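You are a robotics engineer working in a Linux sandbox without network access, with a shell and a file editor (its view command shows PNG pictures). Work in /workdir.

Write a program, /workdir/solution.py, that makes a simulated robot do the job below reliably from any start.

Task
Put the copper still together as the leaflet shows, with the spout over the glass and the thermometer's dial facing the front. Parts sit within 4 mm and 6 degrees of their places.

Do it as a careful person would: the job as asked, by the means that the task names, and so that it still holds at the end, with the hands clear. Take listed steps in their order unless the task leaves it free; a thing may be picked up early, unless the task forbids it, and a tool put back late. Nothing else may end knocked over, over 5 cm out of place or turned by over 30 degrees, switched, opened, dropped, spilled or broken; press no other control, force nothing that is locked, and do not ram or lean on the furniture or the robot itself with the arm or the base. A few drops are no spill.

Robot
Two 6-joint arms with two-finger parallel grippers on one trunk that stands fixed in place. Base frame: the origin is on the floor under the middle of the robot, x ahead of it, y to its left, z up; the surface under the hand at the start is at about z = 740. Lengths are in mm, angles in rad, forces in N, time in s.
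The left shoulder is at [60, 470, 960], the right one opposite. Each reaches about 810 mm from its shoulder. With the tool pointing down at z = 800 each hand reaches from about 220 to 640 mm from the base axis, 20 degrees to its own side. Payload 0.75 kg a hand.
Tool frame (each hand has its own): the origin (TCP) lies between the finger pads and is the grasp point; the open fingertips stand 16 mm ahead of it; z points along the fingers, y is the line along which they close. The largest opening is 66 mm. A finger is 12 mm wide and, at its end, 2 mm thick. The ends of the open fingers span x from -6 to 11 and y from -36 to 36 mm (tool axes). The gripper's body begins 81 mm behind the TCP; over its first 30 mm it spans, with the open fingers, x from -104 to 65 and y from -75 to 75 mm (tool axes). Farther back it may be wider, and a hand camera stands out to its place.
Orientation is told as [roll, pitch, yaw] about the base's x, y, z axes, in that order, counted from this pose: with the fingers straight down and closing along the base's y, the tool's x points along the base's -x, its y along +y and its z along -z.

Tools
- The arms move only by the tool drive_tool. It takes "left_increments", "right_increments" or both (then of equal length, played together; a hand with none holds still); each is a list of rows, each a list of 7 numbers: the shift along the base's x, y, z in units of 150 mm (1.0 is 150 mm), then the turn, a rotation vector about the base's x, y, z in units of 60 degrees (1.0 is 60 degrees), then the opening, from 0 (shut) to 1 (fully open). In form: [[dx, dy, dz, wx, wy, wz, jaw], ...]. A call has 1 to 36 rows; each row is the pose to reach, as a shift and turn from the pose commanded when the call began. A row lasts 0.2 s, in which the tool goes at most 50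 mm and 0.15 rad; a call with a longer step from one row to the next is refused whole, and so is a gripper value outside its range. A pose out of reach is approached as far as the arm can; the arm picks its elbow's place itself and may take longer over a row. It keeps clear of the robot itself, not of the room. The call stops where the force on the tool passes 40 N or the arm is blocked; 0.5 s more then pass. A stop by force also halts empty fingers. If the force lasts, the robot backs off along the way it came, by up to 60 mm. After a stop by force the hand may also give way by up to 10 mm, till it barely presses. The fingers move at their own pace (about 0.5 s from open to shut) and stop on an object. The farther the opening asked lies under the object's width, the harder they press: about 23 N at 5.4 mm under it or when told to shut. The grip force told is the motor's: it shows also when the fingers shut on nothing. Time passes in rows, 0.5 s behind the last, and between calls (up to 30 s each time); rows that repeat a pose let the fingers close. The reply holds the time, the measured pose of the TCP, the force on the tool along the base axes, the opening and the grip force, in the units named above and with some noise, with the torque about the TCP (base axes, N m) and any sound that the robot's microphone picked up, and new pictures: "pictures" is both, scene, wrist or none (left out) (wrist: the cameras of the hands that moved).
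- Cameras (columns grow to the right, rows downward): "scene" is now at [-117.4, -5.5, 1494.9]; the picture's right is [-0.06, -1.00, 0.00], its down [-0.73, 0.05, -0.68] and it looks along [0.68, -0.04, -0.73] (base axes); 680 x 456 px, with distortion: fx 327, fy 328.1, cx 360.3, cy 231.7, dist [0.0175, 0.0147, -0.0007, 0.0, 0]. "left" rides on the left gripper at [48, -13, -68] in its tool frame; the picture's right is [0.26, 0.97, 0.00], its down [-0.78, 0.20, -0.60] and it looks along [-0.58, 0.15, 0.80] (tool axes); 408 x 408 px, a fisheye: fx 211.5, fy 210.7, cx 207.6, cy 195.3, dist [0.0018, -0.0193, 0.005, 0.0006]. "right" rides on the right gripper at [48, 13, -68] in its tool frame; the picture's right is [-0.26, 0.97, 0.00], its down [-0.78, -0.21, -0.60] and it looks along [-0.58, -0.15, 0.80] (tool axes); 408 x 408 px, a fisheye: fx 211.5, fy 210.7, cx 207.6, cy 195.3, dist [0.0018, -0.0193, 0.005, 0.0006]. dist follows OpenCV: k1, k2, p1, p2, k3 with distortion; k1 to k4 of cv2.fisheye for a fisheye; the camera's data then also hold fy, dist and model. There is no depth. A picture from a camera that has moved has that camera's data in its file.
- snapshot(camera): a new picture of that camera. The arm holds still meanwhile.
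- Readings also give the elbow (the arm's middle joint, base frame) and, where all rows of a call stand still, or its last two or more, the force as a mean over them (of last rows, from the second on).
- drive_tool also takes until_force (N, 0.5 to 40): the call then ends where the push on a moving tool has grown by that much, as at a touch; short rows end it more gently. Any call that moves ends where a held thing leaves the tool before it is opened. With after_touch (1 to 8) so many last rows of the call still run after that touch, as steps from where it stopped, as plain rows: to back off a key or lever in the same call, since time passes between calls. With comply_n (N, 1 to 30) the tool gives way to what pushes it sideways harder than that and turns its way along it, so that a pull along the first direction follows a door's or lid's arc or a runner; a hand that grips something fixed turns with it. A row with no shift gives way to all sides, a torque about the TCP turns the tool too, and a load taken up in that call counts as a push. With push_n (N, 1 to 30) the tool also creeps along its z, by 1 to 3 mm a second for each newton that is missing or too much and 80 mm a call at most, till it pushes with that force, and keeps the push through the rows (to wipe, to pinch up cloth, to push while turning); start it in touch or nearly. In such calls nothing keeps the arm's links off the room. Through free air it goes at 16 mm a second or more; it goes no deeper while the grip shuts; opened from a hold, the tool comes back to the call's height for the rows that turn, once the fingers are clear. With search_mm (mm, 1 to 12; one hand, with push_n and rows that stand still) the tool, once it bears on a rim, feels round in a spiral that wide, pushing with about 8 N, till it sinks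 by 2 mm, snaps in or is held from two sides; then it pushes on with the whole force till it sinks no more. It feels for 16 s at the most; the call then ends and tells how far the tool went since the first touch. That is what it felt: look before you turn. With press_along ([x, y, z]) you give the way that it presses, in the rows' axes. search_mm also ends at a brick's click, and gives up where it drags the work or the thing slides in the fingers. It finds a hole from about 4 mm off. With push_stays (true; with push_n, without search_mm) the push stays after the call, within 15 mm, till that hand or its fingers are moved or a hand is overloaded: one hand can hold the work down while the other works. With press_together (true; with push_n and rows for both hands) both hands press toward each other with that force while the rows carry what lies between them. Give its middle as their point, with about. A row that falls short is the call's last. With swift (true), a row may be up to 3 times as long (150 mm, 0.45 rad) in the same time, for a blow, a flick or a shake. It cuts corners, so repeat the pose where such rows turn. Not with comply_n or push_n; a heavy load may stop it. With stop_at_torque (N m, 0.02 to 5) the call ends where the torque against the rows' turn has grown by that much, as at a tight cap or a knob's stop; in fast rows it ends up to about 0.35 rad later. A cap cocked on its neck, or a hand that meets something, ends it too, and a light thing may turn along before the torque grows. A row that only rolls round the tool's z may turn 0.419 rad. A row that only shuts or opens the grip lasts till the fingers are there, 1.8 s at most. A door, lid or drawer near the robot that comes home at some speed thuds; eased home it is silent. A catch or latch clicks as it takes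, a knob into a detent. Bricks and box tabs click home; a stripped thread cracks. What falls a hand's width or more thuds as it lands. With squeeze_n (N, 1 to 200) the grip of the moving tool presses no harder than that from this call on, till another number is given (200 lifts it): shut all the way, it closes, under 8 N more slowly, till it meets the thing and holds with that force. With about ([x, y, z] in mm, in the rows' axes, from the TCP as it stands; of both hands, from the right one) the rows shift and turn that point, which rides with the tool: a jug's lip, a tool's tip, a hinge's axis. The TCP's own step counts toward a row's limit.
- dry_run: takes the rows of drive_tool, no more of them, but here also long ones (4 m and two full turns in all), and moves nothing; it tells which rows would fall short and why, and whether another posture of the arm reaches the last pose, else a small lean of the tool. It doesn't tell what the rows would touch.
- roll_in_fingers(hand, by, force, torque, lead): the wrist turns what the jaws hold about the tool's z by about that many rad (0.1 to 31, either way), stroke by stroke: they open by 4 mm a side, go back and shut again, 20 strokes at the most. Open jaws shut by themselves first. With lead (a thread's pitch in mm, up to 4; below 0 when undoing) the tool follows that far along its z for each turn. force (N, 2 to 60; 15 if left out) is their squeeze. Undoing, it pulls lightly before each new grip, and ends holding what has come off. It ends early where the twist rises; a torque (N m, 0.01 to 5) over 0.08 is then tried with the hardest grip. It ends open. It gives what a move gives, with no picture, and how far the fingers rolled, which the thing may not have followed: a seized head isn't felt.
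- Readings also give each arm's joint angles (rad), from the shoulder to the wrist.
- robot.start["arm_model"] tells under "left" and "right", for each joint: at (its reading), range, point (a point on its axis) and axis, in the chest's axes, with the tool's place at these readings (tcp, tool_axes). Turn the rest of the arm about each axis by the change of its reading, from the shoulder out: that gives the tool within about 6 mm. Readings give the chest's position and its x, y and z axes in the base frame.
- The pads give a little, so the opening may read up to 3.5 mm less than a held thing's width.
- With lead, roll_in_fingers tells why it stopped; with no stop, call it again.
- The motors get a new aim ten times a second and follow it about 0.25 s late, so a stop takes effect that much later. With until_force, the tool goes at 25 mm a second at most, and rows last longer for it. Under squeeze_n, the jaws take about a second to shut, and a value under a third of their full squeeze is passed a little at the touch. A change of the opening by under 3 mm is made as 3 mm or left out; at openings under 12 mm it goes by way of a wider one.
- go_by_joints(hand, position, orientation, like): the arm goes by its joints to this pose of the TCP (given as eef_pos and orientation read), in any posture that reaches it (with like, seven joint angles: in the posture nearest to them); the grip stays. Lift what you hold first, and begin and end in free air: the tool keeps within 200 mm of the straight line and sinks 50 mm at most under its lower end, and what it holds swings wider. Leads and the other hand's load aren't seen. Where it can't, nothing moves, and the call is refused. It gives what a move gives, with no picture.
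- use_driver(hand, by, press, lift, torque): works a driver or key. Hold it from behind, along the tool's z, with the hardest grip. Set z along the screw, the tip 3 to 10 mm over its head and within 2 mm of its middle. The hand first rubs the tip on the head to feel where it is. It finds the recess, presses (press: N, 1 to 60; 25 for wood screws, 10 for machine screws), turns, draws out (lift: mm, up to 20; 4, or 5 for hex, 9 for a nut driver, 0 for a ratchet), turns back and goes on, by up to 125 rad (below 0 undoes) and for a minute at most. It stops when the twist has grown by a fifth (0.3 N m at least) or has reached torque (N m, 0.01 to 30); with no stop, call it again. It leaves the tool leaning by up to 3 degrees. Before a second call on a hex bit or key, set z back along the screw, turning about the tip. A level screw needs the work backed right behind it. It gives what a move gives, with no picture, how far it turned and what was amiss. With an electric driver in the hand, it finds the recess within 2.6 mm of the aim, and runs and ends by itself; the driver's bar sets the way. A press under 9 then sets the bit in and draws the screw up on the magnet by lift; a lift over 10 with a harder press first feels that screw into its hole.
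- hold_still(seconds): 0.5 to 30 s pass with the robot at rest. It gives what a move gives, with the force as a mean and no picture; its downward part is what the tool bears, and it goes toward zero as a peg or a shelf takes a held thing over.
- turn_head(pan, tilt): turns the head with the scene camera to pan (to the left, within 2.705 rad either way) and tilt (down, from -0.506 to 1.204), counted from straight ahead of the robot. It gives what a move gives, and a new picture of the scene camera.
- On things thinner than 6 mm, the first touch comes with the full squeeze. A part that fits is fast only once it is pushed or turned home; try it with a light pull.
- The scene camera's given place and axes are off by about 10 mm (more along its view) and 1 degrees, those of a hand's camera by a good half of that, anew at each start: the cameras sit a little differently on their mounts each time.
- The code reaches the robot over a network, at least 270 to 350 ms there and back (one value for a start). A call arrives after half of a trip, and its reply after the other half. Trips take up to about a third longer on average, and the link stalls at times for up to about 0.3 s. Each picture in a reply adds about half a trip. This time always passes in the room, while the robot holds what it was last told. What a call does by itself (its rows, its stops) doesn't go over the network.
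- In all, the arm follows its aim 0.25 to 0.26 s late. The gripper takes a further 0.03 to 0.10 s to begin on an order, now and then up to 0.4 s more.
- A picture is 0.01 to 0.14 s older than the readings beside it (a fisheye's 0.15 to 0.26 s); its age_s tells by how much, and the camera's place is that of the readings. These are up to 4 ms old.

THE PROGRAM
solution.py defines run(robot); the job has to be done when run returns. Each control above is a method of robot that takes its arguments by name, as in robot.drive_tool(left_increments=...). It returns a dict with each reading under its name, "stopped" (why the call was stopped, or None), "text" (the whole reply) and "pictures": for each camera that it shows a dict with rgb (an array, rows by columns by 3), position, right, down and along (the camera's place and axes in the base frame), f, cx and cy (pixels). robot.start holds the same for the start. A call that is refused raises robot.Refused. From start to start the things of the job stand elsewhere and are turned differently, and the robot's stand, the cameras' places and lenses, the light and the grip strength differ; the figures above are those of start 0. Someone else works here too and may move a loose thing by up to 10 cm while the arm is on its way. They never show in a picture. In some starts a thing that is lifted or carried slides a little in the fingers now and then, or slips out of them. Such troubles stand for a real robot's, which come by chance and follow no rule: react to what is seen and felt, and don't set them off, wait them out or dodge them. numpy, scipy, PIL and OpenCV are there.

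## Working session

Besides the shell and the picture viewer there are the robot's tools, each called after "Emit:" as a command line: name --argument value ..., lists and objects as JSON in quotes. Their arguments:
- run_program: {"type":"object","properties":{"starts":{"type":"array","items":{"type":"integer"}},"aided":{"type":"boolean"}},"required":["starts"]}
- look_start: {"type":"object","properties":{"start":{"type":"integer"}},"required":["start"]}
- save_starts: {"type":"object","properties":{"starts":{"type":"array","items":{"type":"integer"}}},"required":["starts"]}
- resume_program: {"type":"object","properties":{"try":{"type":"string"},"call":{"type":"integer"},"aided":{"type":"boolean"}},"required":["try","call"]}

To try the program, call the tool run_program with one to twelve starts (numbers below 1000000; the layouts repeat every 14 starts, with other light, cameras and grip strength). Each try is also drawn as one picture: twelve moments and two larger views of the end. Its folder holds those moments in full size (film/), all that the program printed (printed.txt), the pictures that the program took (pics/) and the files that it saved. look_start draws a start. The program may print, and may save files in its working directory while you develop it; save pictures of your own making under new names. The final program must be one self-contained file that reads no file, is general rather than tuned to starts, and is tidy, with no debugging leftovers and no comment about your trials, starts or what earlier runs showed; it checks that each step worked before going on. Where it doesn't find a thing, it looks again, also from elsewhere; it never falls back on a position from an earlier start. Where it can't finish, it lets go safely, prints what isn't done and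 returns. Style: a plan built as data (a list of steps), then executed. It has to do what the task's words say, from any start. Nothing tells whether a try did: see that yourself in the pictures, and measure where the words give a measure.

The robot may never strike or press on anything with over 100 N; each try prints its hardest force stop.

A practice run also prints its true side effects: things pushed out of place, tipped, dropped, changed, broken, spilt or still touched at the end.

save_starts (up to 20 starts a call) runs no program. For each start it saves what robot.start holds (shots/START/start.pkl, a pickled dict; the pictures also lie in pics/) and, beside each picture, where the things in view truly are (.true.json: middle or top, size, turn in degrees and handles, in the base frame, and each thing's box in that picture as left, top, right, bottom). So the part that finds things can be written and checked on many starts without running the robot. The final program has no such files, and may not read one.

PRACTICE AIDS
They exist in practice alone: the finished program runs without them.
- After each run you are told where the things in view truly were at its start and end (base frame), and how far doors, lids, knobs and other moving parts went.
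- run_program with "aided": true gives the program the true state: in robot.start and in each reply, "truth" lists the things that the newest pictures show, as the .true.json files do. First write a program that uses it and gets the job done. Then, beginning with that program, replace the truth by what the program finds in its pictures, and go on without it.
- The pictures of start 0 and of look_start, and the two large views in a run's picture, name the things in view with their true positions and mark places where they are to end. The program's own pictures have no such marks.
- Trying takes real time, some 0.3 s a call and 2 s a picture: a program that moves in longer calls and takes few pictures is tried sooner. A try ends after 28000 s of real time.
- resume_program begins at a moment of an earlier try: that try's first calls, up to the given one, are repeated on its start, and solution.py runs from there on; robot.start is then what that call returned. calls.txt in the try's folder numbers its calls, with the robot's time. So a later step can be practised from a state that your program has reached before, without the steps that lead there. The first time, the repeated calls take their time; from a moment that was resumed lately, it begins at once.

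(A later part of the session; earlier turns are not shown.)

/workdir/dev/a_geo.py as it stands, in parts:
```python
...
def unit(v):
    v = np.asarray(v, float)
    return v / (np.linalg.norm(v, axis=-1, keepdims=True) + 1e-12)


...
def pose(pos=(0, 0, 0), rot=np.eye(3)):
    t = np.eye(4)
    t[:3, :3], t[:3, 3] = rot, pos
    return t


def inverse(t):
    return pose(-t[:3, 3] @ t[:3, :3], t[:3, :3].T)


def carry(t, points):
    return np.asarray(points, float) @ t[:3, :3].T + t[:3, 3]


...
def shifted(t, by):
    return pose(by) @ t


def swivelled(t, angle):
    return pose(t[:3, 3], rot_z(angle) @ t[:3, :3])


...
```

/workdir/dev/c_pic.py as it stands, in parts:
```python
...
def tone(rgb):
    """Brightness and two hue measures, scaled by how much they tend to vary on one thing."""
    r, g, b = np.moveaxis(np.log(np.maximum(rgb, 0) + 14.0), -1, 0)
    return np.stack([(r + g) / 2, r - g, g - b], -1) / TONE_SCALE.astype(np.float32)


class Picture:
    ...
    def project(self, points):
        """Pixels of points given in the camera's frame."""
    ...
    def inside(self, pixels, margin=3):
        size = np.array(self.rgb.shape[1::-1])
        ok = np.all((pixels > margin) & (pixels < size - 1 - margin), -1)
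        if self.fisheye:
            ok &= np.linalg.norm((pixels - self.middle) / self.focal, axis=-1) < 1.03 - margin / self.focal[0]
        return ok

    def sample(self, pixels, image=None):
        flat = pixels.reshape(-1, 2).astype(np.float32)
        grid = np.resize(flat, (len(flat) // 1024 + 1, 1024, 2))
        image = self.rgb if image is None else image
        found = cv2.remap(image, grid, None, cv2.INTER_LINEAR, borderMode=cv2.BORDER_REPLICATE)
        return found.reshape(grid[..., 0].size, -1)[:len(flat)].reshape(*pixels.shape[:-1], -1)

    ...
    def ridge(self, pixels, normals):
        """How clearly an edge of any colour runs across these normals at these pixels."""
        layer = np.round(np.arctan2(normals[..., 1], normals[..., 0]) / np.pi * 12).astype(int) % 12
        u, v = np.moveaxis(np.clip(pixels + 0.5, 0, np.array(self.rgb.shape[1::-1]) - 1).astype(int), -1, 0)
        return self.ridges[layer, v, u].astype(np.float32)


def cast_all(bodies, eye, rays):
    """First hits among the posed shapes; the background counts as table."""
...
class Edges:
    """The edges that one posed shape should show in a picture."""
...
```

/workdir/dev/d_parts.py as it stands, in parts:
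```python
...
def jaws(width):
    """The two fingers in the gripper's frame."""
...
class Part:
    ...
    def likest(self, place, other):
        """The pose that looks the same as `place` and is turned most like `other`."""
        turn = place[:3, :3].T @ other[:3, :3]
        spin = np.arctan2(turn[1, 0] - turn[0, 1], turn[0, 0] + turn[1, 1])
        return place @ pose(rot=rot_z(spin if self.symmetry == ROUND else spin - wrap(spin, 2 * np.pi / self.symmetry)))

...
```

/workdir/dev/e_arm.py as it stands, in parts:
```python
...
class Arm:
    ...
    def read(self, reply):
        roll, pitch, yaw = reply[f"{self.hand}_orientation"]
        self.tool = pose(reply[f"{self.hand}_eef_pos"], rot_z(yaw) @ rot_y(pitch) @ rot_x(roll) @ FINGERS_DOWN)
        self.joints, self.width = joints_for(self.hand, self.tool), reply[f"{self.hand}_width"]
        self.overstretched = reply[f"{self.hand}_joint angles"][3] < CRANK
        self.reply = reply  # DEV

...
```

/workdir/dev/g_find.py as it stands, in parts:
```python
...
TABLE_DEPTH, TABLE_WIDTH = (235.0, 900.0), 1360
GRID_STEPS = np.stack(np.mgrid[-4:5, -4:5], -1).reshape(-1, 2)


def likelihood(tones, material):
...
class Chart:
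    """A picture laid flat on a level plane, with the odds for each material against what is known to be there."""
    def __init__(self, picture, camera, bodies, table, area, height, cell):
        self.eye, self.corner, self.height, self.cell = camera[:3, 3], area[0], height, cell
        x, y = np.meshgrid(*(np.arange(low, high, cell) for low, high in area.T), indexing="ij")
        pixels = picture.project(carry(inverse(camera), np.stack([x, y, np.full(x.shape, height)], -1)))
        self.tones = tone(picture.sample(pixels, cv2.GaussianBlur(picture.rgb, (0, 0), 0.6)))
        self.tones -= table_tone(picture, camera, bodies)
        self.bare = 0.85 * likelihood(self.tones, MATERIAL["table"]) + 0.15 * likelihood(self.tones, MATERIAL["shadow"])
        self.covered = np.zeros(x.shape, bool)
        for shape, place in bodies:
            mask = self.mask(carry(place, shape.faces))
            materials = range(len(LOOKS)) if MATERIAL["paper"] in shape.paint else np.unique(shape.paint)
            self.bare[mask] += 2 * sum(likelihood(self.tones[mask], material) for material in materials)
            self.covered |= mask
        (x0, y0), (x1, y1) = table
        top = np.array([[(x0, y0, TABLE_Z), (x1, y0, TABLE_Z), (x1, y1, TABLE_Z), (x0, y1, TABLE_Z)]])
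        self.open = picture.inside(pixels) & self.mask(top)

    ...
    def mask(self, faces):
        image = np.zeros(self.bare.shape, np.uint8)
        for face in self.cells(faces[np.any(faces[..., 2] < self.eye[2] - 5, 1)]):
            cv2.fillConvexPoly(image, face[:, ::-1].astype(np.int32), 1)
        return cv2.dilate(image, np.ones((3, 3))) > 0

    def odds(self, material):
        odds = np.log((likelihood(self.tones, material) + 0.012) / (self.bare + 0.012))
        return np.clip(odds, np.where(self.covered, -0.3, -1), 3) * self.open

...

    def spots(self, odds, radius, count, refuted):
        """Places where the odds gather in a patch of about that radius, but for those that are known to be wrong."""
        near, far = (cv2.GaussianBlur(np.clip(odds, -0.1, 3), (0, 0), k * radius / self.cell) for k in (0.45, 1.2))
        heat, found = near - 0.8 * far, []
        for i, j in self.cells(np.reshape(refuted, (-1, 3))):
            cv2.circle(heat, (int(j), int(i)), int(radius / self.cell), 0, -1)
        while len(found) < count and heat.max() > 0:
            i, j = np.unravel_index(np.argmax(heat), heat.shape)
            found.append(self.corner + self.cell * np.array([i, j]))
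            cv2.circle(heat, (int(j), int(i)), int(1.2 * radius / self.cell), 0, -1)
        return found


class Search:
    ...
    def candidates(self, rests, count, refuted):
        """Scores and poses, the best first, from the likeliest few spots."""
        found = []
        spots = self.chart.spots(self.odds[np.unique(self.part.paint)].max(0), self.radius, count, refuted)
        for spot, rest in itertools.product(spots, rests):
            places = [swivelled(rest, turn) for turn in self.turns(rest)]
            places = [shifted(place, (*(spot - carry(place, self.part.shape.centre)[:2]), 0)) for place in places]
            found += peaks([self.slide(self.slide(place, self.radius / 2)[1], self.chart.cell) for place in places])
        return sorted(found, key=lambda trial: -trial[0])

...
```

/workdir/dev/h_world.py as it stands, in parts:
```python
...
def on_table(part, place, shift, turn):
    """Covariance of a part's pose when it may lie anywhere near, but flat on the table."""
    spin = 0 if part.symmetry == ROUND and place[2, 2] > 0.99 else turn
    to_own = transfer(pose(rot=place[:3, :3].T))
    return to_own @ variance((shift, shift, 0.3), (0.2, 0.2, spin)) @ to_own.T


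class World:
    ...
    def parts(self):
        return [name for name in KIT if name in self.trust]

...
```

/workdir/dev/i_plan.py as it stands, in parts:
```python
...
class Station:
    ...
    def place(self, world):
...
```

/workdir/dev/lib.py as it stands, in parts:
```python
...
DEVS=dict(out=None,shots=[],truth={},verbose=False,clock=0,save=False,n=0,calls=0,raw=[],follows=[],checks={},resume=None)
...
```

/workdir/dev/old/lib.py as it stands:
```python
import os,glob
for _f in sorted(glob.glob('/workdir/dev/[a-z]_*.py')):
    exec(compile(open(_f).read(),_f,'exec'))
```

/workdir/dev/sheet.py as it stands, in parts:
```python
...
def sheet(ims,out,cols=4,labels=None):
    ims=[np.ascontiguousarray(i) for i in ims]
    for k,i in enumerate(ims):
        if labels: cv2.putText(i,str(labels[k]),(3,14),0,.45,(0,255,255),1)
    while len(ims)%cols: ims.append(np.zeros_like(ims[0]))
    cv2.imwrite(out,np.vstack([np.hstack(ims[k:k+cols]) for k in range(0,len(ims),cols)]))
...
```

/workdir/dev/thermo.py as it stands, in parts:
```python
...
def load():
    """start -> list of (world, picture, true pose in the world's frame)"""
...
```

```bash
cd /workdir/dev; cat lib.py stub.sh lg.sh thermo.py t29.py
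```

```text
import os,glob,pickle,time
os.environ.setdefault('OPENBLAS_NUM_THREADS','1')
DEVS=dict(out=None,shots=[],truth={},verbose=False,clock=0,save=False,n=0,calls=0,raw=[],follows=[],checks={},resume=None)
def note(*a): print(*a,file=DEVS['out'],flush=True)
for _f in sorted(glob.glob('/workdir/dev/[a-z]_*.py')):
    exec(compile(open(_f).read(),_f,'exec'))
cv2.setNumThreads(1)
np.set_printoptions(precision=1,suppress=True,linewidth=200)
NAMES={'still base':'base','spirit burner':'burner','iron trivet':'trivet','copper pot':'pot','onion head':'head','tasting glass':'glass','cooling bucket':'bucket','swan neck pipe':'pipe','pipe holder':'holder','dial thermometer':'thermometer'}
CEN=dict(base=(0,0,39.5),burner=(0,0,18),trivet=(0,3.5,29),pot=(0,0,44),head=(0,0,39),glass=(0,0,24),bucket=(20.5,0,52),pipe=(0,0,47.5),holder=(0,0,30),thermometer=(0,0,-8.5))
def true_pose(t):
    n=NAMES[t['name']]; R=rot_z(t['yaw']*DEG)
    if n=='thermometer' and t['tilt']>80: R=R@rot_x((90 if t['yaw'] in(-32,-52,-5) else -90)*DEG)
    elif n=='thermometer' and t['tilt']>40: R=R@rot_y((-1 if t['yaw']==-107 else 1)*t['tilt']*DEG)
    return n,pose(np.array(t['centre'])-R@CEN[n],R)
def take_truth(reply):
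    for t in reply.get('truth') or []:
        if t['name'] in NAMES: DEVS['truth'][NAMES[t['name']]]=t
def err(name,place):
    t=DEVS['truth'].get(name)
    if t is None: return '-'
    T=true_pose(t)[1]; place=KIT[name].likest(place,T)
    return f"{carry(place,CEN[name])-t['centre']} yaw {wrap(heading(place)-heading(T))/DEG:.1f} tilt {np.arccos(np.clip(place[2,2],-1,1))/DEG:.1f}/{t['tilt']}"
import copy
def dev_shot(w,picture,reply):
    take_truth(reply); DEVS['n']+=1; picture.n=DEVS['n']; picture.marks=[]; picture.log=[]
    if DEVS['save']:
        d=dict(reply['pictures'][picture.eye.split()[0]]); d['rgb']=cv2.imencode('.png',d['rgb'])[1]
        st={k:v for k,v in w.__dict__.items() if k not in('robot','arms','picture')}
        pickle.dump(dict(pic=d,eye=picture.eye,state=st,truth=dict(DEVS['truth']),arms={h:(a.joints,a.width) for h,a in w.arms.items()}),open(f'w{picture.n:03d}.pkl','wb'))
def restore(f):
    d=pickle.load(open(f,'rb')); w=World.__new__(World); w.__dict__.update(d['state'])
    class A: pass
    w.arms={}
    for h,(j,wd) in d['arms'].items(): a=A(); a.joints,a.width=j,wd; w.arms[h]=a
    d['pic']['rgb']=cv2.imdecode(d['pic']['rgb'],1); p=Picture(d['pic']); p.eye=d['eye']; p.marks=[]; p.log=[]; p.n=0; p.seen=set(); p.missed=set(); w.picture=p; DEVS['truth']=d['truth']; w.snapshot=lambda c:p
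    return w,p
def dev_fit(w,picture,name,fit):
    e=fit.edges; px=picture.project(carry(inverse(w.place(picture.eye))@fit.place@inverse(fit.at),e.points))
    picture.marks.append((name,px,e.support(np.sum((px-e.pixels)*e.normal,1),1.)))
    picture.log.append(f'{name[:4]} {fit.support:.2f}/{fit.surprise:.1f}')
def dev_miss(w,picture,name,fit):
    if fit.count: picture.log.append(f'{name[:4].upper()}! {fit.support:.2f}/{fit.surprise:.1f}'); picture.marks.append((name,fit.edges.pixels,np.zeros(len(fit.edges))-1))
def dev_looked(w,picture,seen,focus):
    note(f'   #{picture.n} c{DEVS["calls"]} {picture.eye[0]}',' '.join(picture.log),*([focus[0],err(focus[0],w.place(focus[0]))] if focus and focus[0] in w.parts() else []))
    if DEVS['save']: cv2.imwrite(f'v{picture.n:03d}.jpg',drawn(picture))
def dev_trial(name,score,place,fit):
    if DEVS['verbose']>1: note(f'        trial {name} {score:.2f} sup {fit.support:.2f} n {fit.count}',fit.place[:3,3],err(name,fit.place))
def dev_side(w,picture):
    t=DEVS['truth'].get('thermometer')
    return '' if t is None else 'true: '+('dial' if carry(inverse(true_pose(t)[1]),w.place(picture.eye)[:3,3])[1]<0 else 'back')
def dev_seat(name):
    t=DEVS['truth']
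    if name not in t or 'base' not in t: return ''
    T=inverse(true_pose(t['base'])[1])@true_pose(t[name])[1]
    return f"true {T[:3,3]} yaw {heading(T)/DEG:.0f} tilt {t[name]['tilt']}"
def drawn(picture,scale=2):
    im=cv2.resize(picture.rgb[:,:,::-1].astype(np.uint8),None,fx=scale,fy=scale,interpolation=cv2.INTER_CUBIC)
    for name,px,s in picture.marks:
        for u,v in zip(px,s): cv2.circle(im,tuple((((u+.5)*scale-.5)*8).round().astype(int)),5,(0,255,0) if v>.3 else (255,0,255) if v>=0 else (0,0,255),-1,cv2.LINE_AA,3)
    return np.ascontiguousarray(im[::-1,::-1]) if picture.fisheye else im
def dev_follow(arm,start,path,aims,moved,done,free):
    w=DEVS.get('worker')
    DEVS['follows'].append(dict(hand=arm.hand,call=DEVS['calls'],start=start,path=np.array(path),aims=np.array(aims),moved=moved,sides=arm.sides.copy(),play=arm.play.copy(),end=arm.joints,done=done,free=free,held=w and w.world.held(arm.hand)))
def dev_check(name,text):
    if DEVS['checks'].get(name) is None or DEVS.get('final'): note('  check',name,text,dev_seat(name))
    DEVS['checks'][name]=text
def dev_checkpoint(worker,step):
    DEVS['worker']=worker; DEVS['checks'].pop(getattr(step,'name',None),None)
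    note(f'STEP c{DEVS["calls"]} t{DEVS["clock"]:.0f}',step.text,'unsure:',[n for n in KIT if worker.world.trust.get(n)!=SURE and n!='leaflet'])
    if DEVS['save']:
        objs=[worker,worker.world,*worker.world.arms.values()]; r=worker.robot; pic=worker.world.picture; worker.world.picture=None
        for o in objs: o.robot=None
        for a in worker.world.arms.values(): a.reply=None
        pickle.dump((worker,DEVS['n'],DEVS['calls'],DEVS['truth']),open(f'c{DEVS["calls"]:03d}.pkl','wb'))
        for o in objs: o.robot=r
        worker.world.picture=pic
        pickle.dump((DEVS['raw'],DEVS['follows']),open('raw.pkl','wb'))
def dev_resume(worker):
    if not DEVS['resume']: return worker
    r=worker.robot; worker,DEVS['n'],DEVS['calls'],DEVS['truth']=pickle.load(open(DEVS['resume'],'rb'))
    for o in [worker,worker.world,*worker.world.arms.values()]: o.robot=r
    return worker
class Spy:
    def __init__(s,r):
        s.r=r; s.start=r.start; s.Refused=r.Refused
        if DEVS['resume']: s.start=pickle.load(open(os.path.dirname(DEVS['resume'])+'/start.pkl','rb'))
        pickle.dump(dict(s.start),open('start.pkl','wb'))
    def __getattr__(s,k):
        def f(**kw):
            r=getattr(s.r,k)(**kw); DEVS['calls']+=1; take_truth(r); DEVS['clock']=r.get('clock',DEVS['clock'])
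            DEVS['raw'].append((DEVS['calls'],k,kw,{a:b for a,b in r.items() if a not in('pictures','truth','text')}))
            snd=[l for l in r.get('text','').split('\n') if 'sound' in l.lower() or 'heard' in l.lower()]
            if snd: note('SOUND',DEVS['calls'],snd)
            return r
        return f
def dev_run(robot,job=None,resume=None):
    import traceback
    DEVS['out']=open('out.txt','w'); DEVS['save']=True; DEVS['resume']=resume and '/workdir/runs/'+resume; take_truth(robot.start); t=time.time()
    try:
        (job or run)(Spy(robot))
        DEVS['final']=True
        if not job: [s.done(DEVS['worker']) for s in PLAN]
    except Exception: traceback.print_exc(file=DEVS['out']); print('CRASH')
    pickle.dump((DEVS['raw'],DEVS['follows']),open('raw.pkl','wb'))
    note('END clock',DEVS['clock'],'real',round(time.time()-t),'cpu',round(time.process_time()))
#!/bin/bash
# usage: stub.sh [resume file]
R=None; [ -n "$1" ] && R="'$1'"
cat > /workdir/solution.py <<EOF
import sys
sys.path.insert(0,'/workdir/dev')
import lib
def run(robot):
    lib.dev_run(robot,resume=$R)
EOF
#!/bin/bash
# brief log of runs matching the prefix
for d in /workdir/runs/$1*; do echo "== $d"; grep -E "^(STEP|HITCH|STOP|SOUND|END|Trace|[A-Za-z]*Error|  File|  plan)" $d/out.txt | sed -e "s/put the //; s/ in its place//; s/unsure: \[\]//; s/'//g" | cut -c1-${2:-120}; done
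from lib import *
import re
DEVS['out']=open('/dev/null','w')
def load():
    """start -> list of (world, picture, true pose in the world's frame)"""
    out={}
    for d in sorted(glob.glob('/workdir/runs/016_*')):
        s=int(d.split('start')[1]); out[s]=[]
        for n in re.findall(r'THERMO (\d+)',open(d+'/out.txt').read()):
            w,p=restore(f'{d}/w{int(n):03d}.pkl'); w.look(p.eye.split()[0]); T=DEVS['truth']
            off=np.mean([carry(w.place(k),CEN[k])-T[k]['centre'] for k in ('pipe','holder') if k in T and k in w.trust],0)
            out[s].append((w,p,shifted(true_pose(T['thermometer'])[1],off*(1,1,0)),T['thermometer']['tilt']))
    return out
def crop(w,p,T,size=110,half=42):
    cam=w.place(p.eye); c=p.project(carry(inverse(cam),T[:3,3])); h=half*211/np.linalg.norm(T[:3,3]-cam[:3,3]); k=size/2/h
    return cv2.warpAffine(p.rgb[:,:,::-1].astype(np.uint8),np.array([[-k,0,size/2+k*c[0]],[0,-k,size/2+k*c[1]]]),(size,size),flags=cv2.INTER_CUBIC)
if __name__=='__main__':
    D=load()
    rows=[np.hstack([crop(w,p,T,120) for w,p,T,_ in v]) for s,v in D.items()]
    cv2.imwrite('/workdir/pics/s.png',np.vstack(rows))
    for s,v in D.items(): print(s,v[0][3],[round(np.linalg.norm(T[:3,3]-w.place(p.eye)[:3,3])) for w,p,T,_ in v])
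from thermo import *
import sys
P=dict(sig=.9,k=3.,e0=.3,dil=1,bg=3.,chroma=1.)
for a in sys.argv[1:]: k,v=a.split('='); P[k]=float(v)
def ridges(p):
    t=cv2.GaussianBlur(tone(p.rgb),(0,0),P['sig']); gx,gy=(cv2.Sobel(t,-1,*d) for d in((1,0),(0,1)))
    sc=np.median(np.hypot(gx,gy)[60:-60,60:-60].reshape(-1,3),0); sc[1:]/=P['chroma']; gx/=sc; gy/=sc
    out=[]
    for a in np.arange(12)*np.pi/12:
        m=np.linalg.norm(gx*np.cos(a)+gy*np.sin(a),axis=-1); o=np.linalg.norm(gy*np.cos(a)-gx*np.sin(a),axis=-1)
        z=np.maximum(m-o,0); z=np.maximum(z-cv2.GaussianBlur(z,(0,0),P['bg']),0)
        e=z/(z+P['k']/3)
        if P['dil']: e=cv2.GaussianBlur(cv2.dilate(e.astype(np.float32),cv2.getStructuringElement(cv2.MORPH_CROSS,(3,3))),(0,0),.6)
        out.append(e)
    return np.array(out)
G=np.stack(np.mgrid[-14:15:1.5,-14:15:1.5],-1).reshape(-1,2)
part=KIT['thermometer']; RESTS=[part.rests[0],shifted(part.rests[0],(0,0,12)),part.rests[1],part.rests[3]]
def votes(w,p,place,key):
    cam=w.place(p.eye)
    if key not in p.cache:
        e=Edges(p,cam,part.shape,place,[*w.bodies(p.eye,'thermometer'),(part.shape,place)],400); p.cache[key]=(e.pixels,e.normal)
    px,nn=p.cache[key]
    if len(px)<5: return np.zeros(len(G))
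    c=p.project(carry(inverse(cam),place[:3,3]+np.c_[G,np.zeros(len(G))]))-p.project(carry(inverse(cam),place[:3,3]))
    at=np.clip(np.round(px+c[:,None]).astype(int),0,407); b=np.round(np.arctan2(nn[:,1],nn[:,0])/np.pi*12).astype(int)%12
    return (p.R[b,at[...,1],at[...,0]]-P['e0']).sum(1)
D=load()
try: C=pickle.load(open('/tmp/ecache.pkl','rb'))
except Exception: C={}
tot=[]
for s,v in D.items():
    if s==38: v=v[:5]
    T=v[-1][2]; res={}
    for i,(w,p,_,_) in enumerate(v): p.R=ridges(p); p.cache=C.setdefault((s,i),{})
    H=[(r,y) for r in range(4) for y in range(0,180 if r<2 else 360,12)]
    pl=[pose((*T[:2,3],RESTS[r][2,3]),rot_z(y*DEG)@RESTS[r][:3,:3]) for r,y in H]
    V=np.array([[votes(w,p,q,h) for q,h in zip(pl,H)] for w,p,_,_ in v])
    good=np.array([abs(q[2,3]-T[2,3])<4 and q[:3,2]@T[:3,2]>.9 and abs(q[:3,1]@T[:3,1])>.9 for q in pl])[:,None]&(np.linalg.norm(G,axis=1)<5)
    line=[]; disc=np.array([abs(q[2,3]-T[2,3])<4 and abs(q[:3,1]@T[:3,1])>.85 for q in pl])[:,None]&(np.linalg.norm(G,axis=1)<6)
    if v[0][3]==0: good=disc.copy(); disc[0,0]=True
    else: good=np.array([q[:3,2]@T[:3,2]>.7 for q in pl])[:,None]&disc
    for sel in ([0],[1],[0,1],[0,1,2],[0,1,2,3],range(len(v))):
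        S=V[list(sel)].sum(0); line.append((S[good].max(),S[~good&~disc].max(),S[disc&~good].max()))
    tot.append(line)
    if len(sys.argv)<2: print(s,v[0][3],' '.join(f'{a:4.0f}/{a-b:3.0f}/{a-c:<3.0f}' for a,b,c in line))
tot=np.array(tot)
for k,n in((1,'disc'),(2,'stem')):
    m=(tot[...,0]-tot[...,k])/np.abs(tot[...,0])*100; print(sys.argv[1:],n,(m>0).sum(0),'min',m.min(0).round(),'q',np.sort(m,0)[:4].mean(0).round())
pickle.dump(C,open('/tmp/ecache.pkl','wb'))
```

View /workdir/start0/pics/000_scene.png

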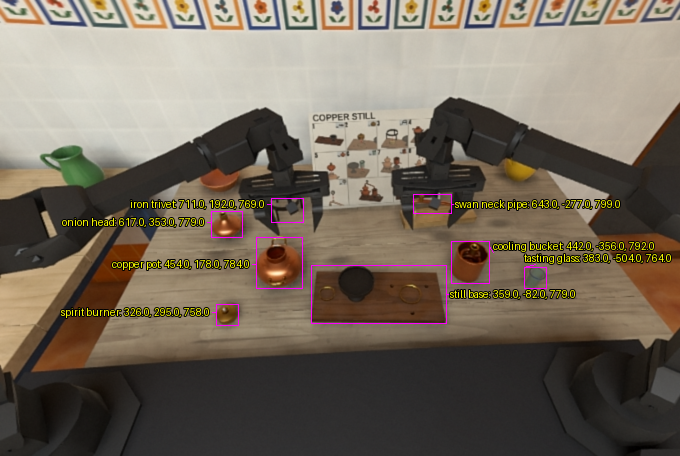

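```bash
cd /workdir/dev; cat job1.py; for s in 28 36; do echo == $s; grep -E "^(STEP|HITCH|STOP|THERMO|END)|confirm" ../runs/016_start$s/out.txt | cut -c1-130 | head -50; done
```

```text
from lib import *
import lib
def job(robot):
    k=Worker(robot); DEVS['worker']=k; w=k.world
    k.survey()
    for n in ('holder','pipe','bucket','glass'):
        try: k.locate(n)
        except Hitch as e: note('HITCH',e)
    w.forget('thermometer'); c=np.array(DEVS['truth']['thermometer']['centre']); tried=[]
    perch=(w.place('holder')@PERCHES['thermometer'])[:3,3]
    for p,d,fl,tr in [(perch*(1,1,0)+(0,0,740),190,SAFE_HEIGHT,[])]+[(c,78,SAFE_HEIGHT,tried)]*3+[(c,78,50,tried)]*3:
        try:
            h=k.view(p,d,tr,None,fl); w.look(h); note('THERMO',w.picture.n,d,fl)
        except Hitch as e: note('HITCH',e)
    rng=np.random.default_rng(int(c[0]))
    note('PRECISION',DEVS['calls'])
    for h,s in (('right',-1),('left',1)):
        for _ in range(2):
            x,y=rng.uniform(330,480),s*rng.uniform(0,120); g=pose((x,y,TABLE_Z+rng.uniform(170,230)),rot_z(np.arctan2(y-s*470,x-60))@rot_y(-rng.uniform(5,30)*DEG)@FINGERS_DOWN@rot_z(rng.uniform(-1,1)))
            try:
                k.reach(h,g)
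                for dz in (-20,-28,-38,-20,-20,-30,-40): k.nudge(h,shifted(g,(0,0,dz)),4.0 if dz<-25 else 10.)
            except Hitch as e: note('HITCH',e)
    if DEVS['truth']['thermometer']['tilt']==0:
        a=w.arms['left']; q=np.array([0.,0.55,.6,0,1.9,0]); k.travel('left',q)
        for q3 in (.3,.2,.2):
            q=np.array([0.,.85-q3/2,q3,0,2.19,0]); T=tool_at('left',q); T[:3,3]+=12*unit(T[:3,3]-WRIST_TO_TCP*T[:3,2]-SHOULDER['left'])
            a.drive([blend(a.aim,T,.5),T,T]); note('stretch',a.reply['left_joint angles'])
        a.overstretched=True
        try: k.park('left')
        except Hitch as e: note('HITCH',e)
        note('after',a.reply['left_joint angles'])
== 28
    confirm holder: seen True moved 0.6 0.0 settled True [ 1.3 -1.6  0. ] yaw 0.3 tilt 0.0/0
    confirm pipe: seen False moved 0.0 0.0 settled False [253.2 714.3 -50.2] yaw -6.8 tilt 90.0/0
    confirm pipe: seen False moved 0.0 0.0 settled False [253.2 714.3 -50.2] yaw -6.8 tilt 90.0/0
    confirm pipe: seen False moved 0.0 0.0 settled False [247.4 715.  -50.2] yaw -16.1 tilt 90.0/0
    confirm pipe: seen False moved 0.7 0.1 settled False [248.1 715.1 -50.2] yaw -16.1 tilt 90.0/0
    confirm pipe: seen False moved 0.0 0.0 settled True [224.7 733.  -50.2] yaw 154.4 tilt 90.0/0
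    confirm pipe: seen False moved 0.0 0.0 settled True [224.7 733.  -50.2] yaw 154.4 tilt 90.0/0
    confirm pipe: seen False moved 0.0 0.0 settled False [251.8 713.8 -50.2] yaw -4.3 tilt 90.0/0
    confirm pipe: seen False moved 0.0 0.0 settled False [251.8 713.8 -50.2] yaw -4.3 tilt 90.0/0
    confirm pipe: seen True moved 0.1 0.1 settled True [2.6 0.6 0.5] yaw 0.5 tilt 0.0/0
    confirm bucket: seen True moved 2.5 0.2 settled True [ 0.2 -0.8  0. ] yaw 0.3 tilt 0.1/0
    confirm glass: seen True moved 0.9 0.0 settled True [-0.8 -1.4 -0. ] yaw -0.0 tilt 0.0/0
    confirm glass: seen True moved 0.4 0.0 settled True [-0.8 -1.8 -0. ] yaw -0.0 tilt 0.0/0
THERMO 32 190 135.0
THERMO 33 78 135.0
THERMO 34 78 135.0
THERMO 35 78 135.0
THERMO 36 78 50
THERMO 37 78 50
THERMO 38 78 50
END clock 342.3 real 372 cpu 46
== 36
    confirm holder: seen True moved 0.4 0.0 settled True [ 5.4 -2.1 -0. ] yaw -0.2 tilt 0.1/0
    confirm pipe: seen False moved 0.0 0.0 settled True [217.5 793.  -50.2] yaw 166.0 tilt 90.0/0
    confirm pipe: seen False moved 0.0 0.0 settled True [217.4 793.  -50.2] yaw 166.0 tilt 90.0/0
    confirm pipe: seen False moved 0.0 0.0 settled True [219.6 791.2 -50.2] yaw 169.8 tilt 90.0/0
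    confirm pipe: seen False moved 0.0 0.0 settled True [219.6 791.2 -50.2] yaw 169.8 tilt 90.0/0
    confirm pipe: seen False moved 0.0 0.0 settled True [220.8 795.9 -50.2] yaw 165.4 tilt 90.0/0
    confirm pipe: seen False moved 0.0 0.0 settled True [220.8 795.9 -50.2] yaw 165.4 tilt 90.0/0
    confirm pipe: seen True moved 0.1 0.1 settled True [ 5.8 -0.7  0.5] yaw 0.1 tilt 0.0/0
    confirm pipe: seen True moved 0.1 0.1 settled True [ 5.9 -0.8  0.5] yaw 0.0 tilt 0.0/0
    confirm bucket: seen True moved 64.9 4.8 settled False [-35.2   8.1   0.1] yaw 162.4 tilt 0.0/0
    confirm bucket: seen True moved 0.6 0.2 settled False [-34.6   7.9   0.1] yaw 162.6 tilt 0.0/0
    confirm bucket: seen True moved 0.3 0.4 settled False [-34.5   7.7   0.1] yaw 162.2 tilt 0.0/0
    confirm bucket: seen True moved 1.1 164.1 settled True [ 6.  -0.6 -0. ] yaw -1.9 tilt 0.0/0
    confirm bucket: seen True moved 1.5 1.3 settled True [ 6.1 -1.6 -0. ] yaw -0.6 tilt 0.1/0
    confirm glass: seen True moved 0.1 0.1 settled True [ 6.4 -2.2 -0.1] yaw -0.0 tilt 0.1/0
THERMO 27 190 135.0
THERMO 28 78 135.0
THERMO 29 78 135.0
THERMO 30 78 135.0
THERMO 31 78 50
THERMO 32 78 50
THERMO 33 78 50
STOP left None ['left hand out of reach, approached as far as the arm can: row 2 (row 2: the arm is stretched; short by 4.0 mm and
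STOP left None ['left hand out of reach, approached as far as the arm can: row 1 (row 1: joint 5 at its end (1 is at the shoulder)
STOP left None ['left hand out of reach, approached as far as the arm can: row 1 (row 1: joint 5 at its end (1 is at the shoulder)
END clock 335.6 real 364 cpu 41
```

```bash
cd /workdir/dev; cat > mkth.py <<'EOF'
from thermo import *
D=load(); out={}
for s,v in D.items():
    out[s]=[]
    for w,p,T,tilt in v:
        names=[n for n in (*w.parts(),) if n!='thermometer']
        out[s].append(dict(rgb=p.rgb.astype(np.uint8),focal=p.focal,middle=p.middle,dist=p.dist,cam=w.place(p.eye),places={n:w.place(n) for n in (*names,*HANDS)},eye=p.eye,T=T,tilt=tilt,table=w.table))
pickle.dump(out,open('/workdir/dev/th.pkl','wb'))
EOF
time python mkth.py
cat > th.py <<'EOF'
from lib import *
DEVS['out']=open('/dev/null','w')
def views():
    D=pickle.load(open('/workdir/dev/th.pkl','rb'))
    for s,v in D.items():
        for i,d in enumerate(v):
            p=Picture.__new__(Picture); p.rgb=d['rgb'].astype(np.float32); p.focal,p.middle,p.dist,p.fisheye=d['focal'],d['middle'],d['dist'],True
            p.camera=d['cam']; p.bodies=[(jaws(66.) if n in HANDS else KIT[n].shape,t) for n,t in d['places'].items()]; p.T=d['T']; p.tilt=d['tilt']; p.places=d['places']; p.table=d['table']; v[i]=p
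        if s==38: D[s]=v[:5]
    return D
EOF
cat > t33.py <<'EOF'
from th import *
D=views()
def layers(p,area,cell,z):
    x,y=np.meshgrid(*(np.arange(a,b,cell) for a,b in area.T),indexing='ij'); pts=np.stack([x,y,np.full(x.shape,z)],-1)
    px=p.project(carry(inverse(p.camera),pts)); ok=p.inside(px,6)
    eye=p.camera[:3,3]; hid=np.isfinite(cast_all(p.bodies,eye,unit(pts.reshape(-1,3)-eye))[0]).reshape(x.shape)
    ok&=cv2.dilate(hid.astype(np.uint8),np.ones((3,3)))==0
    R=np.array([p.sample(px,cv2.GaussianBlur(l.astype(np.float32),(0,0),1.))[...,0] for l in p.ridges])
    return R,ok,pts
res={}; sheet=[]
for s,v in D.items():
    perch=(v[0].places['holder']@PERCHES['thermometer'])[:2,3]; area=perch+np.array([[-190],[190]]); cell=3.
    t=time.time(); L=[layers(p,area,cell,TABLE_Z+12) for p in v[:3]]; dt=time.time()-t
    for name,f in dict(mx=lambda B,R:B(R.max(0)),mean=lambda B,R:B(R.mean(0)),
        cross=lambda B,R:(lambda Q:np.minimum(Q,np.roll(Q,6,0)).max(0))(np.array([B(r) for r in R])),
        mn=lambda B,R:np.array([B(r) for r in R]).min(0)).items():
      for sig in (7,10):
        for n in (1,2,3):
            H=0;W=0
            for R,ok,pts in L[:n]:
                B=lambda a:cv2.GaussianBlur(((a-a[ok].mean())*ok).astype(np.float32),(0,0),sig/cell)
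                H=H+f(B,R)
            heat=H.copy(); T=v[0].T[:2,3]; rank=99
            if n==1 and name=='cross' and sig==10: sheet.append(np.clip(heat/heat.max()*255,0,255).astype(np.uint8))
            for k in range(12):
                i,j=np.unravel_index(np.argmax(heat),heat.shape)
                if np.abs(pts[i,j,:2]-T).max()<14: rank=k; break
                cv2.circle(heat,(int(j),int(i)),int(20/cell),-9,-1)
            res.setdefault((name,sig,n),[]).append(rank)
print([v[0].tilt for v in D.values()],[round(np.linalg.norm(v[0].T[:2,3]-(v[0].places['holder']@PERCHES['thermometer'])[:2,3])) for v in D.values()],dt)
for k,r in res.items(): print(k,r)
EOF
python t33.py
```

```text
[62, 0, 62, 90, 62, 90, 0, 90, 90, 62, 90] [138, 51, 148, 75, 153, 59, 37, 76, 79, 130, 85] 0.31593751907348633
('mx', 7, 1) [0, 2, 6, 1, 0, 4, 0, 1, 99, 0, 3]
('mx', 7, 2) [0, 1, 1, 1, 0, 4, 0, 2, 99, 0, 3]
('mx', 7, 3) [0, 0, 0, 1, 0, 5, 0, 99, 2, 0, 1]
('mx', 10, 1) [0, 2, 5, 0, 0, 4, 0, 1, 1, 0, 1]
('mx', 10, 2) [0, 2, 0, 1, 0, 6, 0, 3, 3, 0, 1]
('mx', 10, 3) [0, 0, 0, 0, 0, 7, 0, 4, 4, 0, 1]
('mean', 7, 1) [0, 2, 9, 1, 0, 99, 0, 2, 4, 0, 1]
('mean', 7, 2) [0, 2, 1, 1, 0, 5, 0, 3, 9, 0, 1]
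('mean', 7, 3) [0, 0, 99, 0, 0, 6, 0, 99, 99, 0, 1]
('mean', 10, 1) [0, 2, 7, 0, 0, 4, 0, 3, 4, 0, 1]
('mean', 10, 2) [0, 2, 0, 0, 0, 6, 0, 4, 8, 0, 1]
('mean', 10, 3) [0, 0, 0, 0, 0, 7, 0, 4, 7, 0, 0]
('cross', 7, 1) [0, 2, 9, 1, 0, 4, 0, 4, 99, 0, 2]
('cross', 7, 2) [0, 1, 0, 1, 0, 4, 0, 3, 99, 0, 2]
('cross', 7, 3) [0, 0, 0, 0, 0, 7, 0, 4, 6, 0, 1]
('cross', 10, 1) [0, 3, 1, 0, 0, 10, 0, 0, 7, 0, 1]
('cross', 10, 2) [0, 0, 0, 0, 0, 11, 0, 0, 5, 0, 1]
('cross', 10, 3) [0, 0, 0, 0, 1, 6, 0, 5, 3, 0, 1]
('mn', 7, 1) [0, 2, 1, 1, 0, 0, 1, 4, 10, 0, 1]
('mn', 7, 2) [0, 2, 1, 1, 0, 0, 0, 7, 6, 0, 1]
('mn', 7, 3) [1, 1, 1, 0, 0, 0, 2, 5, 3, 0, 1]
('mn', 10, 1) [0, 2, 0, 1, 0, 0, 1, 4, 3, 0, 1]
('mn', 10, 2) [0, 2, 0, 0, 0, 0, 0, 4, 2, 0, 0]
('mn', 10, 3) [1, 1, 1, 0, 0, 0, 1, 4, 2, 0, 0]
real	0m8.984s
user	0m8.281s
sys	0m0.514s
```

```bash
cd /workdir/dev; python - <<'EOF'
import re
s=open('g_find.py').read()
s=s.replace('''        pixels = picture.project(carry(inverse(camera), np.stack([x, y, np.full(x.shape, height)], -1)))
        self.tones = tone(picture.sample(pixels, cv2.GaussianBlur(picture.rgb, (0, 0), 0.6)))
''','''        self.pixels = picture.project(carry(inverse(camera), np.stack([x, y, np.full(x.shape, height)], -1)))
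        self.tones = tone(picture.sample(self.pixels, cv2.GaussianBlur(picture.rgb, (0, 0), 0.6)))
''').replace("self.open = picture.inside(pixels) & self.mask(top)","self.open = picture.inside(self.pixels) & self.mask(top)")
s=s.replace('''    def spots(self, odds, radius, count, refuted):
        """Places where the odds gather in a patch of about that radius, but for those that are known to be wrong."""
        near, far = (cv2.GaussianBlur(np.clip(odds, -0.1, 3), (0, 0), k * radius / self.cell) for k in (0.45, 1.2))
        heat, found = near - 0.8 * far, []
''','''    def blurred(self, image, radius):
        return cv2.GaussianBlur(image, (0, 0), radius / self.cell)

    def roundness(self, picture):
        """How much edges of all directions gather round each cell."""
        free = self.open & ~self.covered
        layers = [picture.sample(self.pixels, cv2.GaussianBlur(layer.astype(np.float32), (0, 0), 1))[..., 0] for layer in picture.ridges]
        return np.min([self.blurred((layer - np.sum(layer * free) / (free.sum() + 1)) * free, 10) for layer in layers], 0)

    def spots(self, heat, radius, count, refuted):
        """The hottest places, about that far apart, but for those that are known to be wrong."""
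        found = []
''')
s=s.replace('''        found = []
        spots = self.chart.spots(self.odds[np.unique(self.part.paint)].max(0), self.radius, count, refuted)
        for spot, rest in itertools.product(spots, rests):
''','''        odds, found = np.clip(self.odds[np.unique(self.part.paint)].max(0), -0.1, 3), []
        heat = self.chart.blurred(odds, 0.45 * self.radius) - 0.8 * self.chart.blurred(odds, 1.2 * self.radius)
        for spot, rest in itertools.product(self.chart.spots(heat, self.radius, count, refuted), rests):
''')
s+='''

def votes(picture, shape, place):
    """How well the edges in a picture bear out a shape at each of the POLL_SHIFTS from a pose."""
    edges = Edges(picture, picture.camera, shape, place, [*picture.others, (shape, place)], 400)
    middles = picture.project(carry(inverse(picture.camera), place[:3, 3] + np.r_[POLL_SHIFTS, [(0, 0, 0)]]))
    return np.sum(picture.ridge(edges.pixels + (middles[:-1] - middles[-1])[:, None], edges.normal) - 0.33, 1)


def poll(pictures, part, starts):
    """The pose near one of the starts, turned any way, that several pictures bear out best; its votes, and those of its best rival."""
    def tally(places):
        counts = np.array([sum(votes(picture, part.shape, place) for picture in pictures) for place in places])
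        return counts.max(1), np.array([shifted(place, POLL_SHIFTS[k]) for place, k in zip(places, counts.argmax(1))])

    turns = lambda place: np.arange(0, 360 / (part.symmetry if place[2, 2] > 0.95 else 1), 24) * DEG
    counts, places = tally([swivelled(place, turn) for place in starts for turn in turns(place)])
    finer = tally([swivelled(place, turn * DEG) for place in places[np.argsort(-counts)[:8]] for turn in (-8, 8)])
    counts, places = np.r_[counts, finer[0]], np.r_[places, finer[1]]
    best = places[np.argmax(counts)]
    far, turn = np.array([gap(best, part.likest(place, best)) for place in places]).T
    return best, counts.max(), np.max(counts[(far > 8) | (turn > 45 * DEG)], initial=0)
'''
s=s.replace('''GRID_STEPS = np.stack(np.mgrid[-4:5, -4:5], -1).reshape(-1, 2)
''','''GRID_STEPS = np.stack(np.mgrid[-4:5, -4:5], -1).reshape(-1, 2)
POLL_SHIFTS = np.stack(np.mgrid[-13.5:14:1.5, -13.5:14:1.5, 0:1], -1).reshape(-1, 3)
''')
open('g_find.py','w').write(s)
EOF
cat > t34.py <<'EOF'
from th import *
D=views(); part=KIT['thermometer']
for s,v in D.items():
    perch=v[0].places['holder']@PERCHES['thermometer']; area=perch[:2,3]+np.array([[-190],[190]]); line=[]; t=time.time()
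    for p in v: p.others=p.bodies
    for n in (1,2,3,4,6):
        P=v[max(n-4,0):n]
        if n>1: area=v[0].T[:2,3]+np.array([[-130],[130]])
        charts=[Chart(p,p.camera,p.others,p.table,area,TABLE_Z+12,3) for p in P]
        spots=charts[0].spots(sum(c.roundness(p) for c,p in zip(charts,P)),17,6,[])
        starts=[perch]+[shifted(part.rests[k],(*sp,0)) for sp in spots for k in (0,1,3)]
        best,a,b=poll(P,part,starts); far,turn=gap(P[-1].T,part.likest(best,P[-1].T))
        fit=Fit(P[-1],P[-1].camera,part.shape,P[-1].others,best,on_table(part,best,2,8),best)
        line.append(f'{a:4.0f}/{b:<4.0f}{far:3.0f}mm{turn/DEG:4.0f}d {fit.support:.2f}')
    print(s,v[0].tilt,' |'.join(line),f'{time.time()-t:.0f}s')
EOF
python t34.py
```

```text
28 62    7/6     2mm   8d 0.39 |  22/21   86mm 129d 0.39 |  37/33    1mm   1d 0.69 |  52/36    1mm   1d 0.55 |  89/55    1mm   1d 0.72 8s
30 0   19/19   20mm  63d 0.63 |  44/36    1mm   2d 0.54 |  60/14    1mm   2d 0.60 |  78/20    1mm   2d 0.69 |  88/8     1mm   2d 0.71 11s
31 62    9/8    18mm  62d 0.71 |  22/17    1mm   1d 0.60 |  35/29    2mm   1d 0.62 |  54/36    1mm   1d 0.61 |  75/40    1mm   1d 0.67 10s
32 90   36/27    2mm   1d 0.67 |  85/59    1mm   1d 0.64 | 109/77    1mm   1d 0.63 | 129/98    1mm   1d 0.61 | 113/80    1mm   1d 0.60 11s
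34 62   15/14   17mm  62d 0.65 |  26/21   17mm  62d 0.51 |  28/27    1mm   6d 0.55 |  38/37    1mm   2d 0.55 |  27/24    1mm   6d 0.53 8s
35 90   25/20    1mm   4d 0.74 |  49/41    1mm   4d 0.74 |  71/61    3mm   4d 0.73 |  92/81    2mm   4d 0.69 | 102/89    1mm   4d 0.54 10s
36 0   20/20    2mm   4d 0.66 |  47/36    1mm   4d 0.77 |  62/32    1mm   4d 0.57 |  99/31    1mm   4d 0.72 | 133/32    1mm   4d 0.82 11s
37 90   23/16    4mm   8d 0.72 |  40/27    1mm   0d 0.67 |  62/42    2mm   0d 0.71 |  78/51    1mm   0d 0.59 |  98/69    1mm   0d 0.56 10s
38 90   29/19    1mm   1d 0.85 |  59/32    2mm   1d 0.76 |  80/45    2mm   1d 0.70 | 102/54    2mm   1d 0.59 |  79/50    1mm   1d 0.70 9s
39 62   21/21   18mm  62d 0.65 |  50/36    3mm   1d 0.66 |  68/38    3mm   1d 0.59 |  87/48    3mm   1d 0.64 |  97/56    1mm   1d 0.71 10s
40 90   29/22    1mm   5d 0.64 |  71/48    1mm   3d 0.54 | 100/68    1mm   3d 0.60 | 128/87    1mm   3d 0.62 | 118/81    1mm   3d 0.71 12s
```

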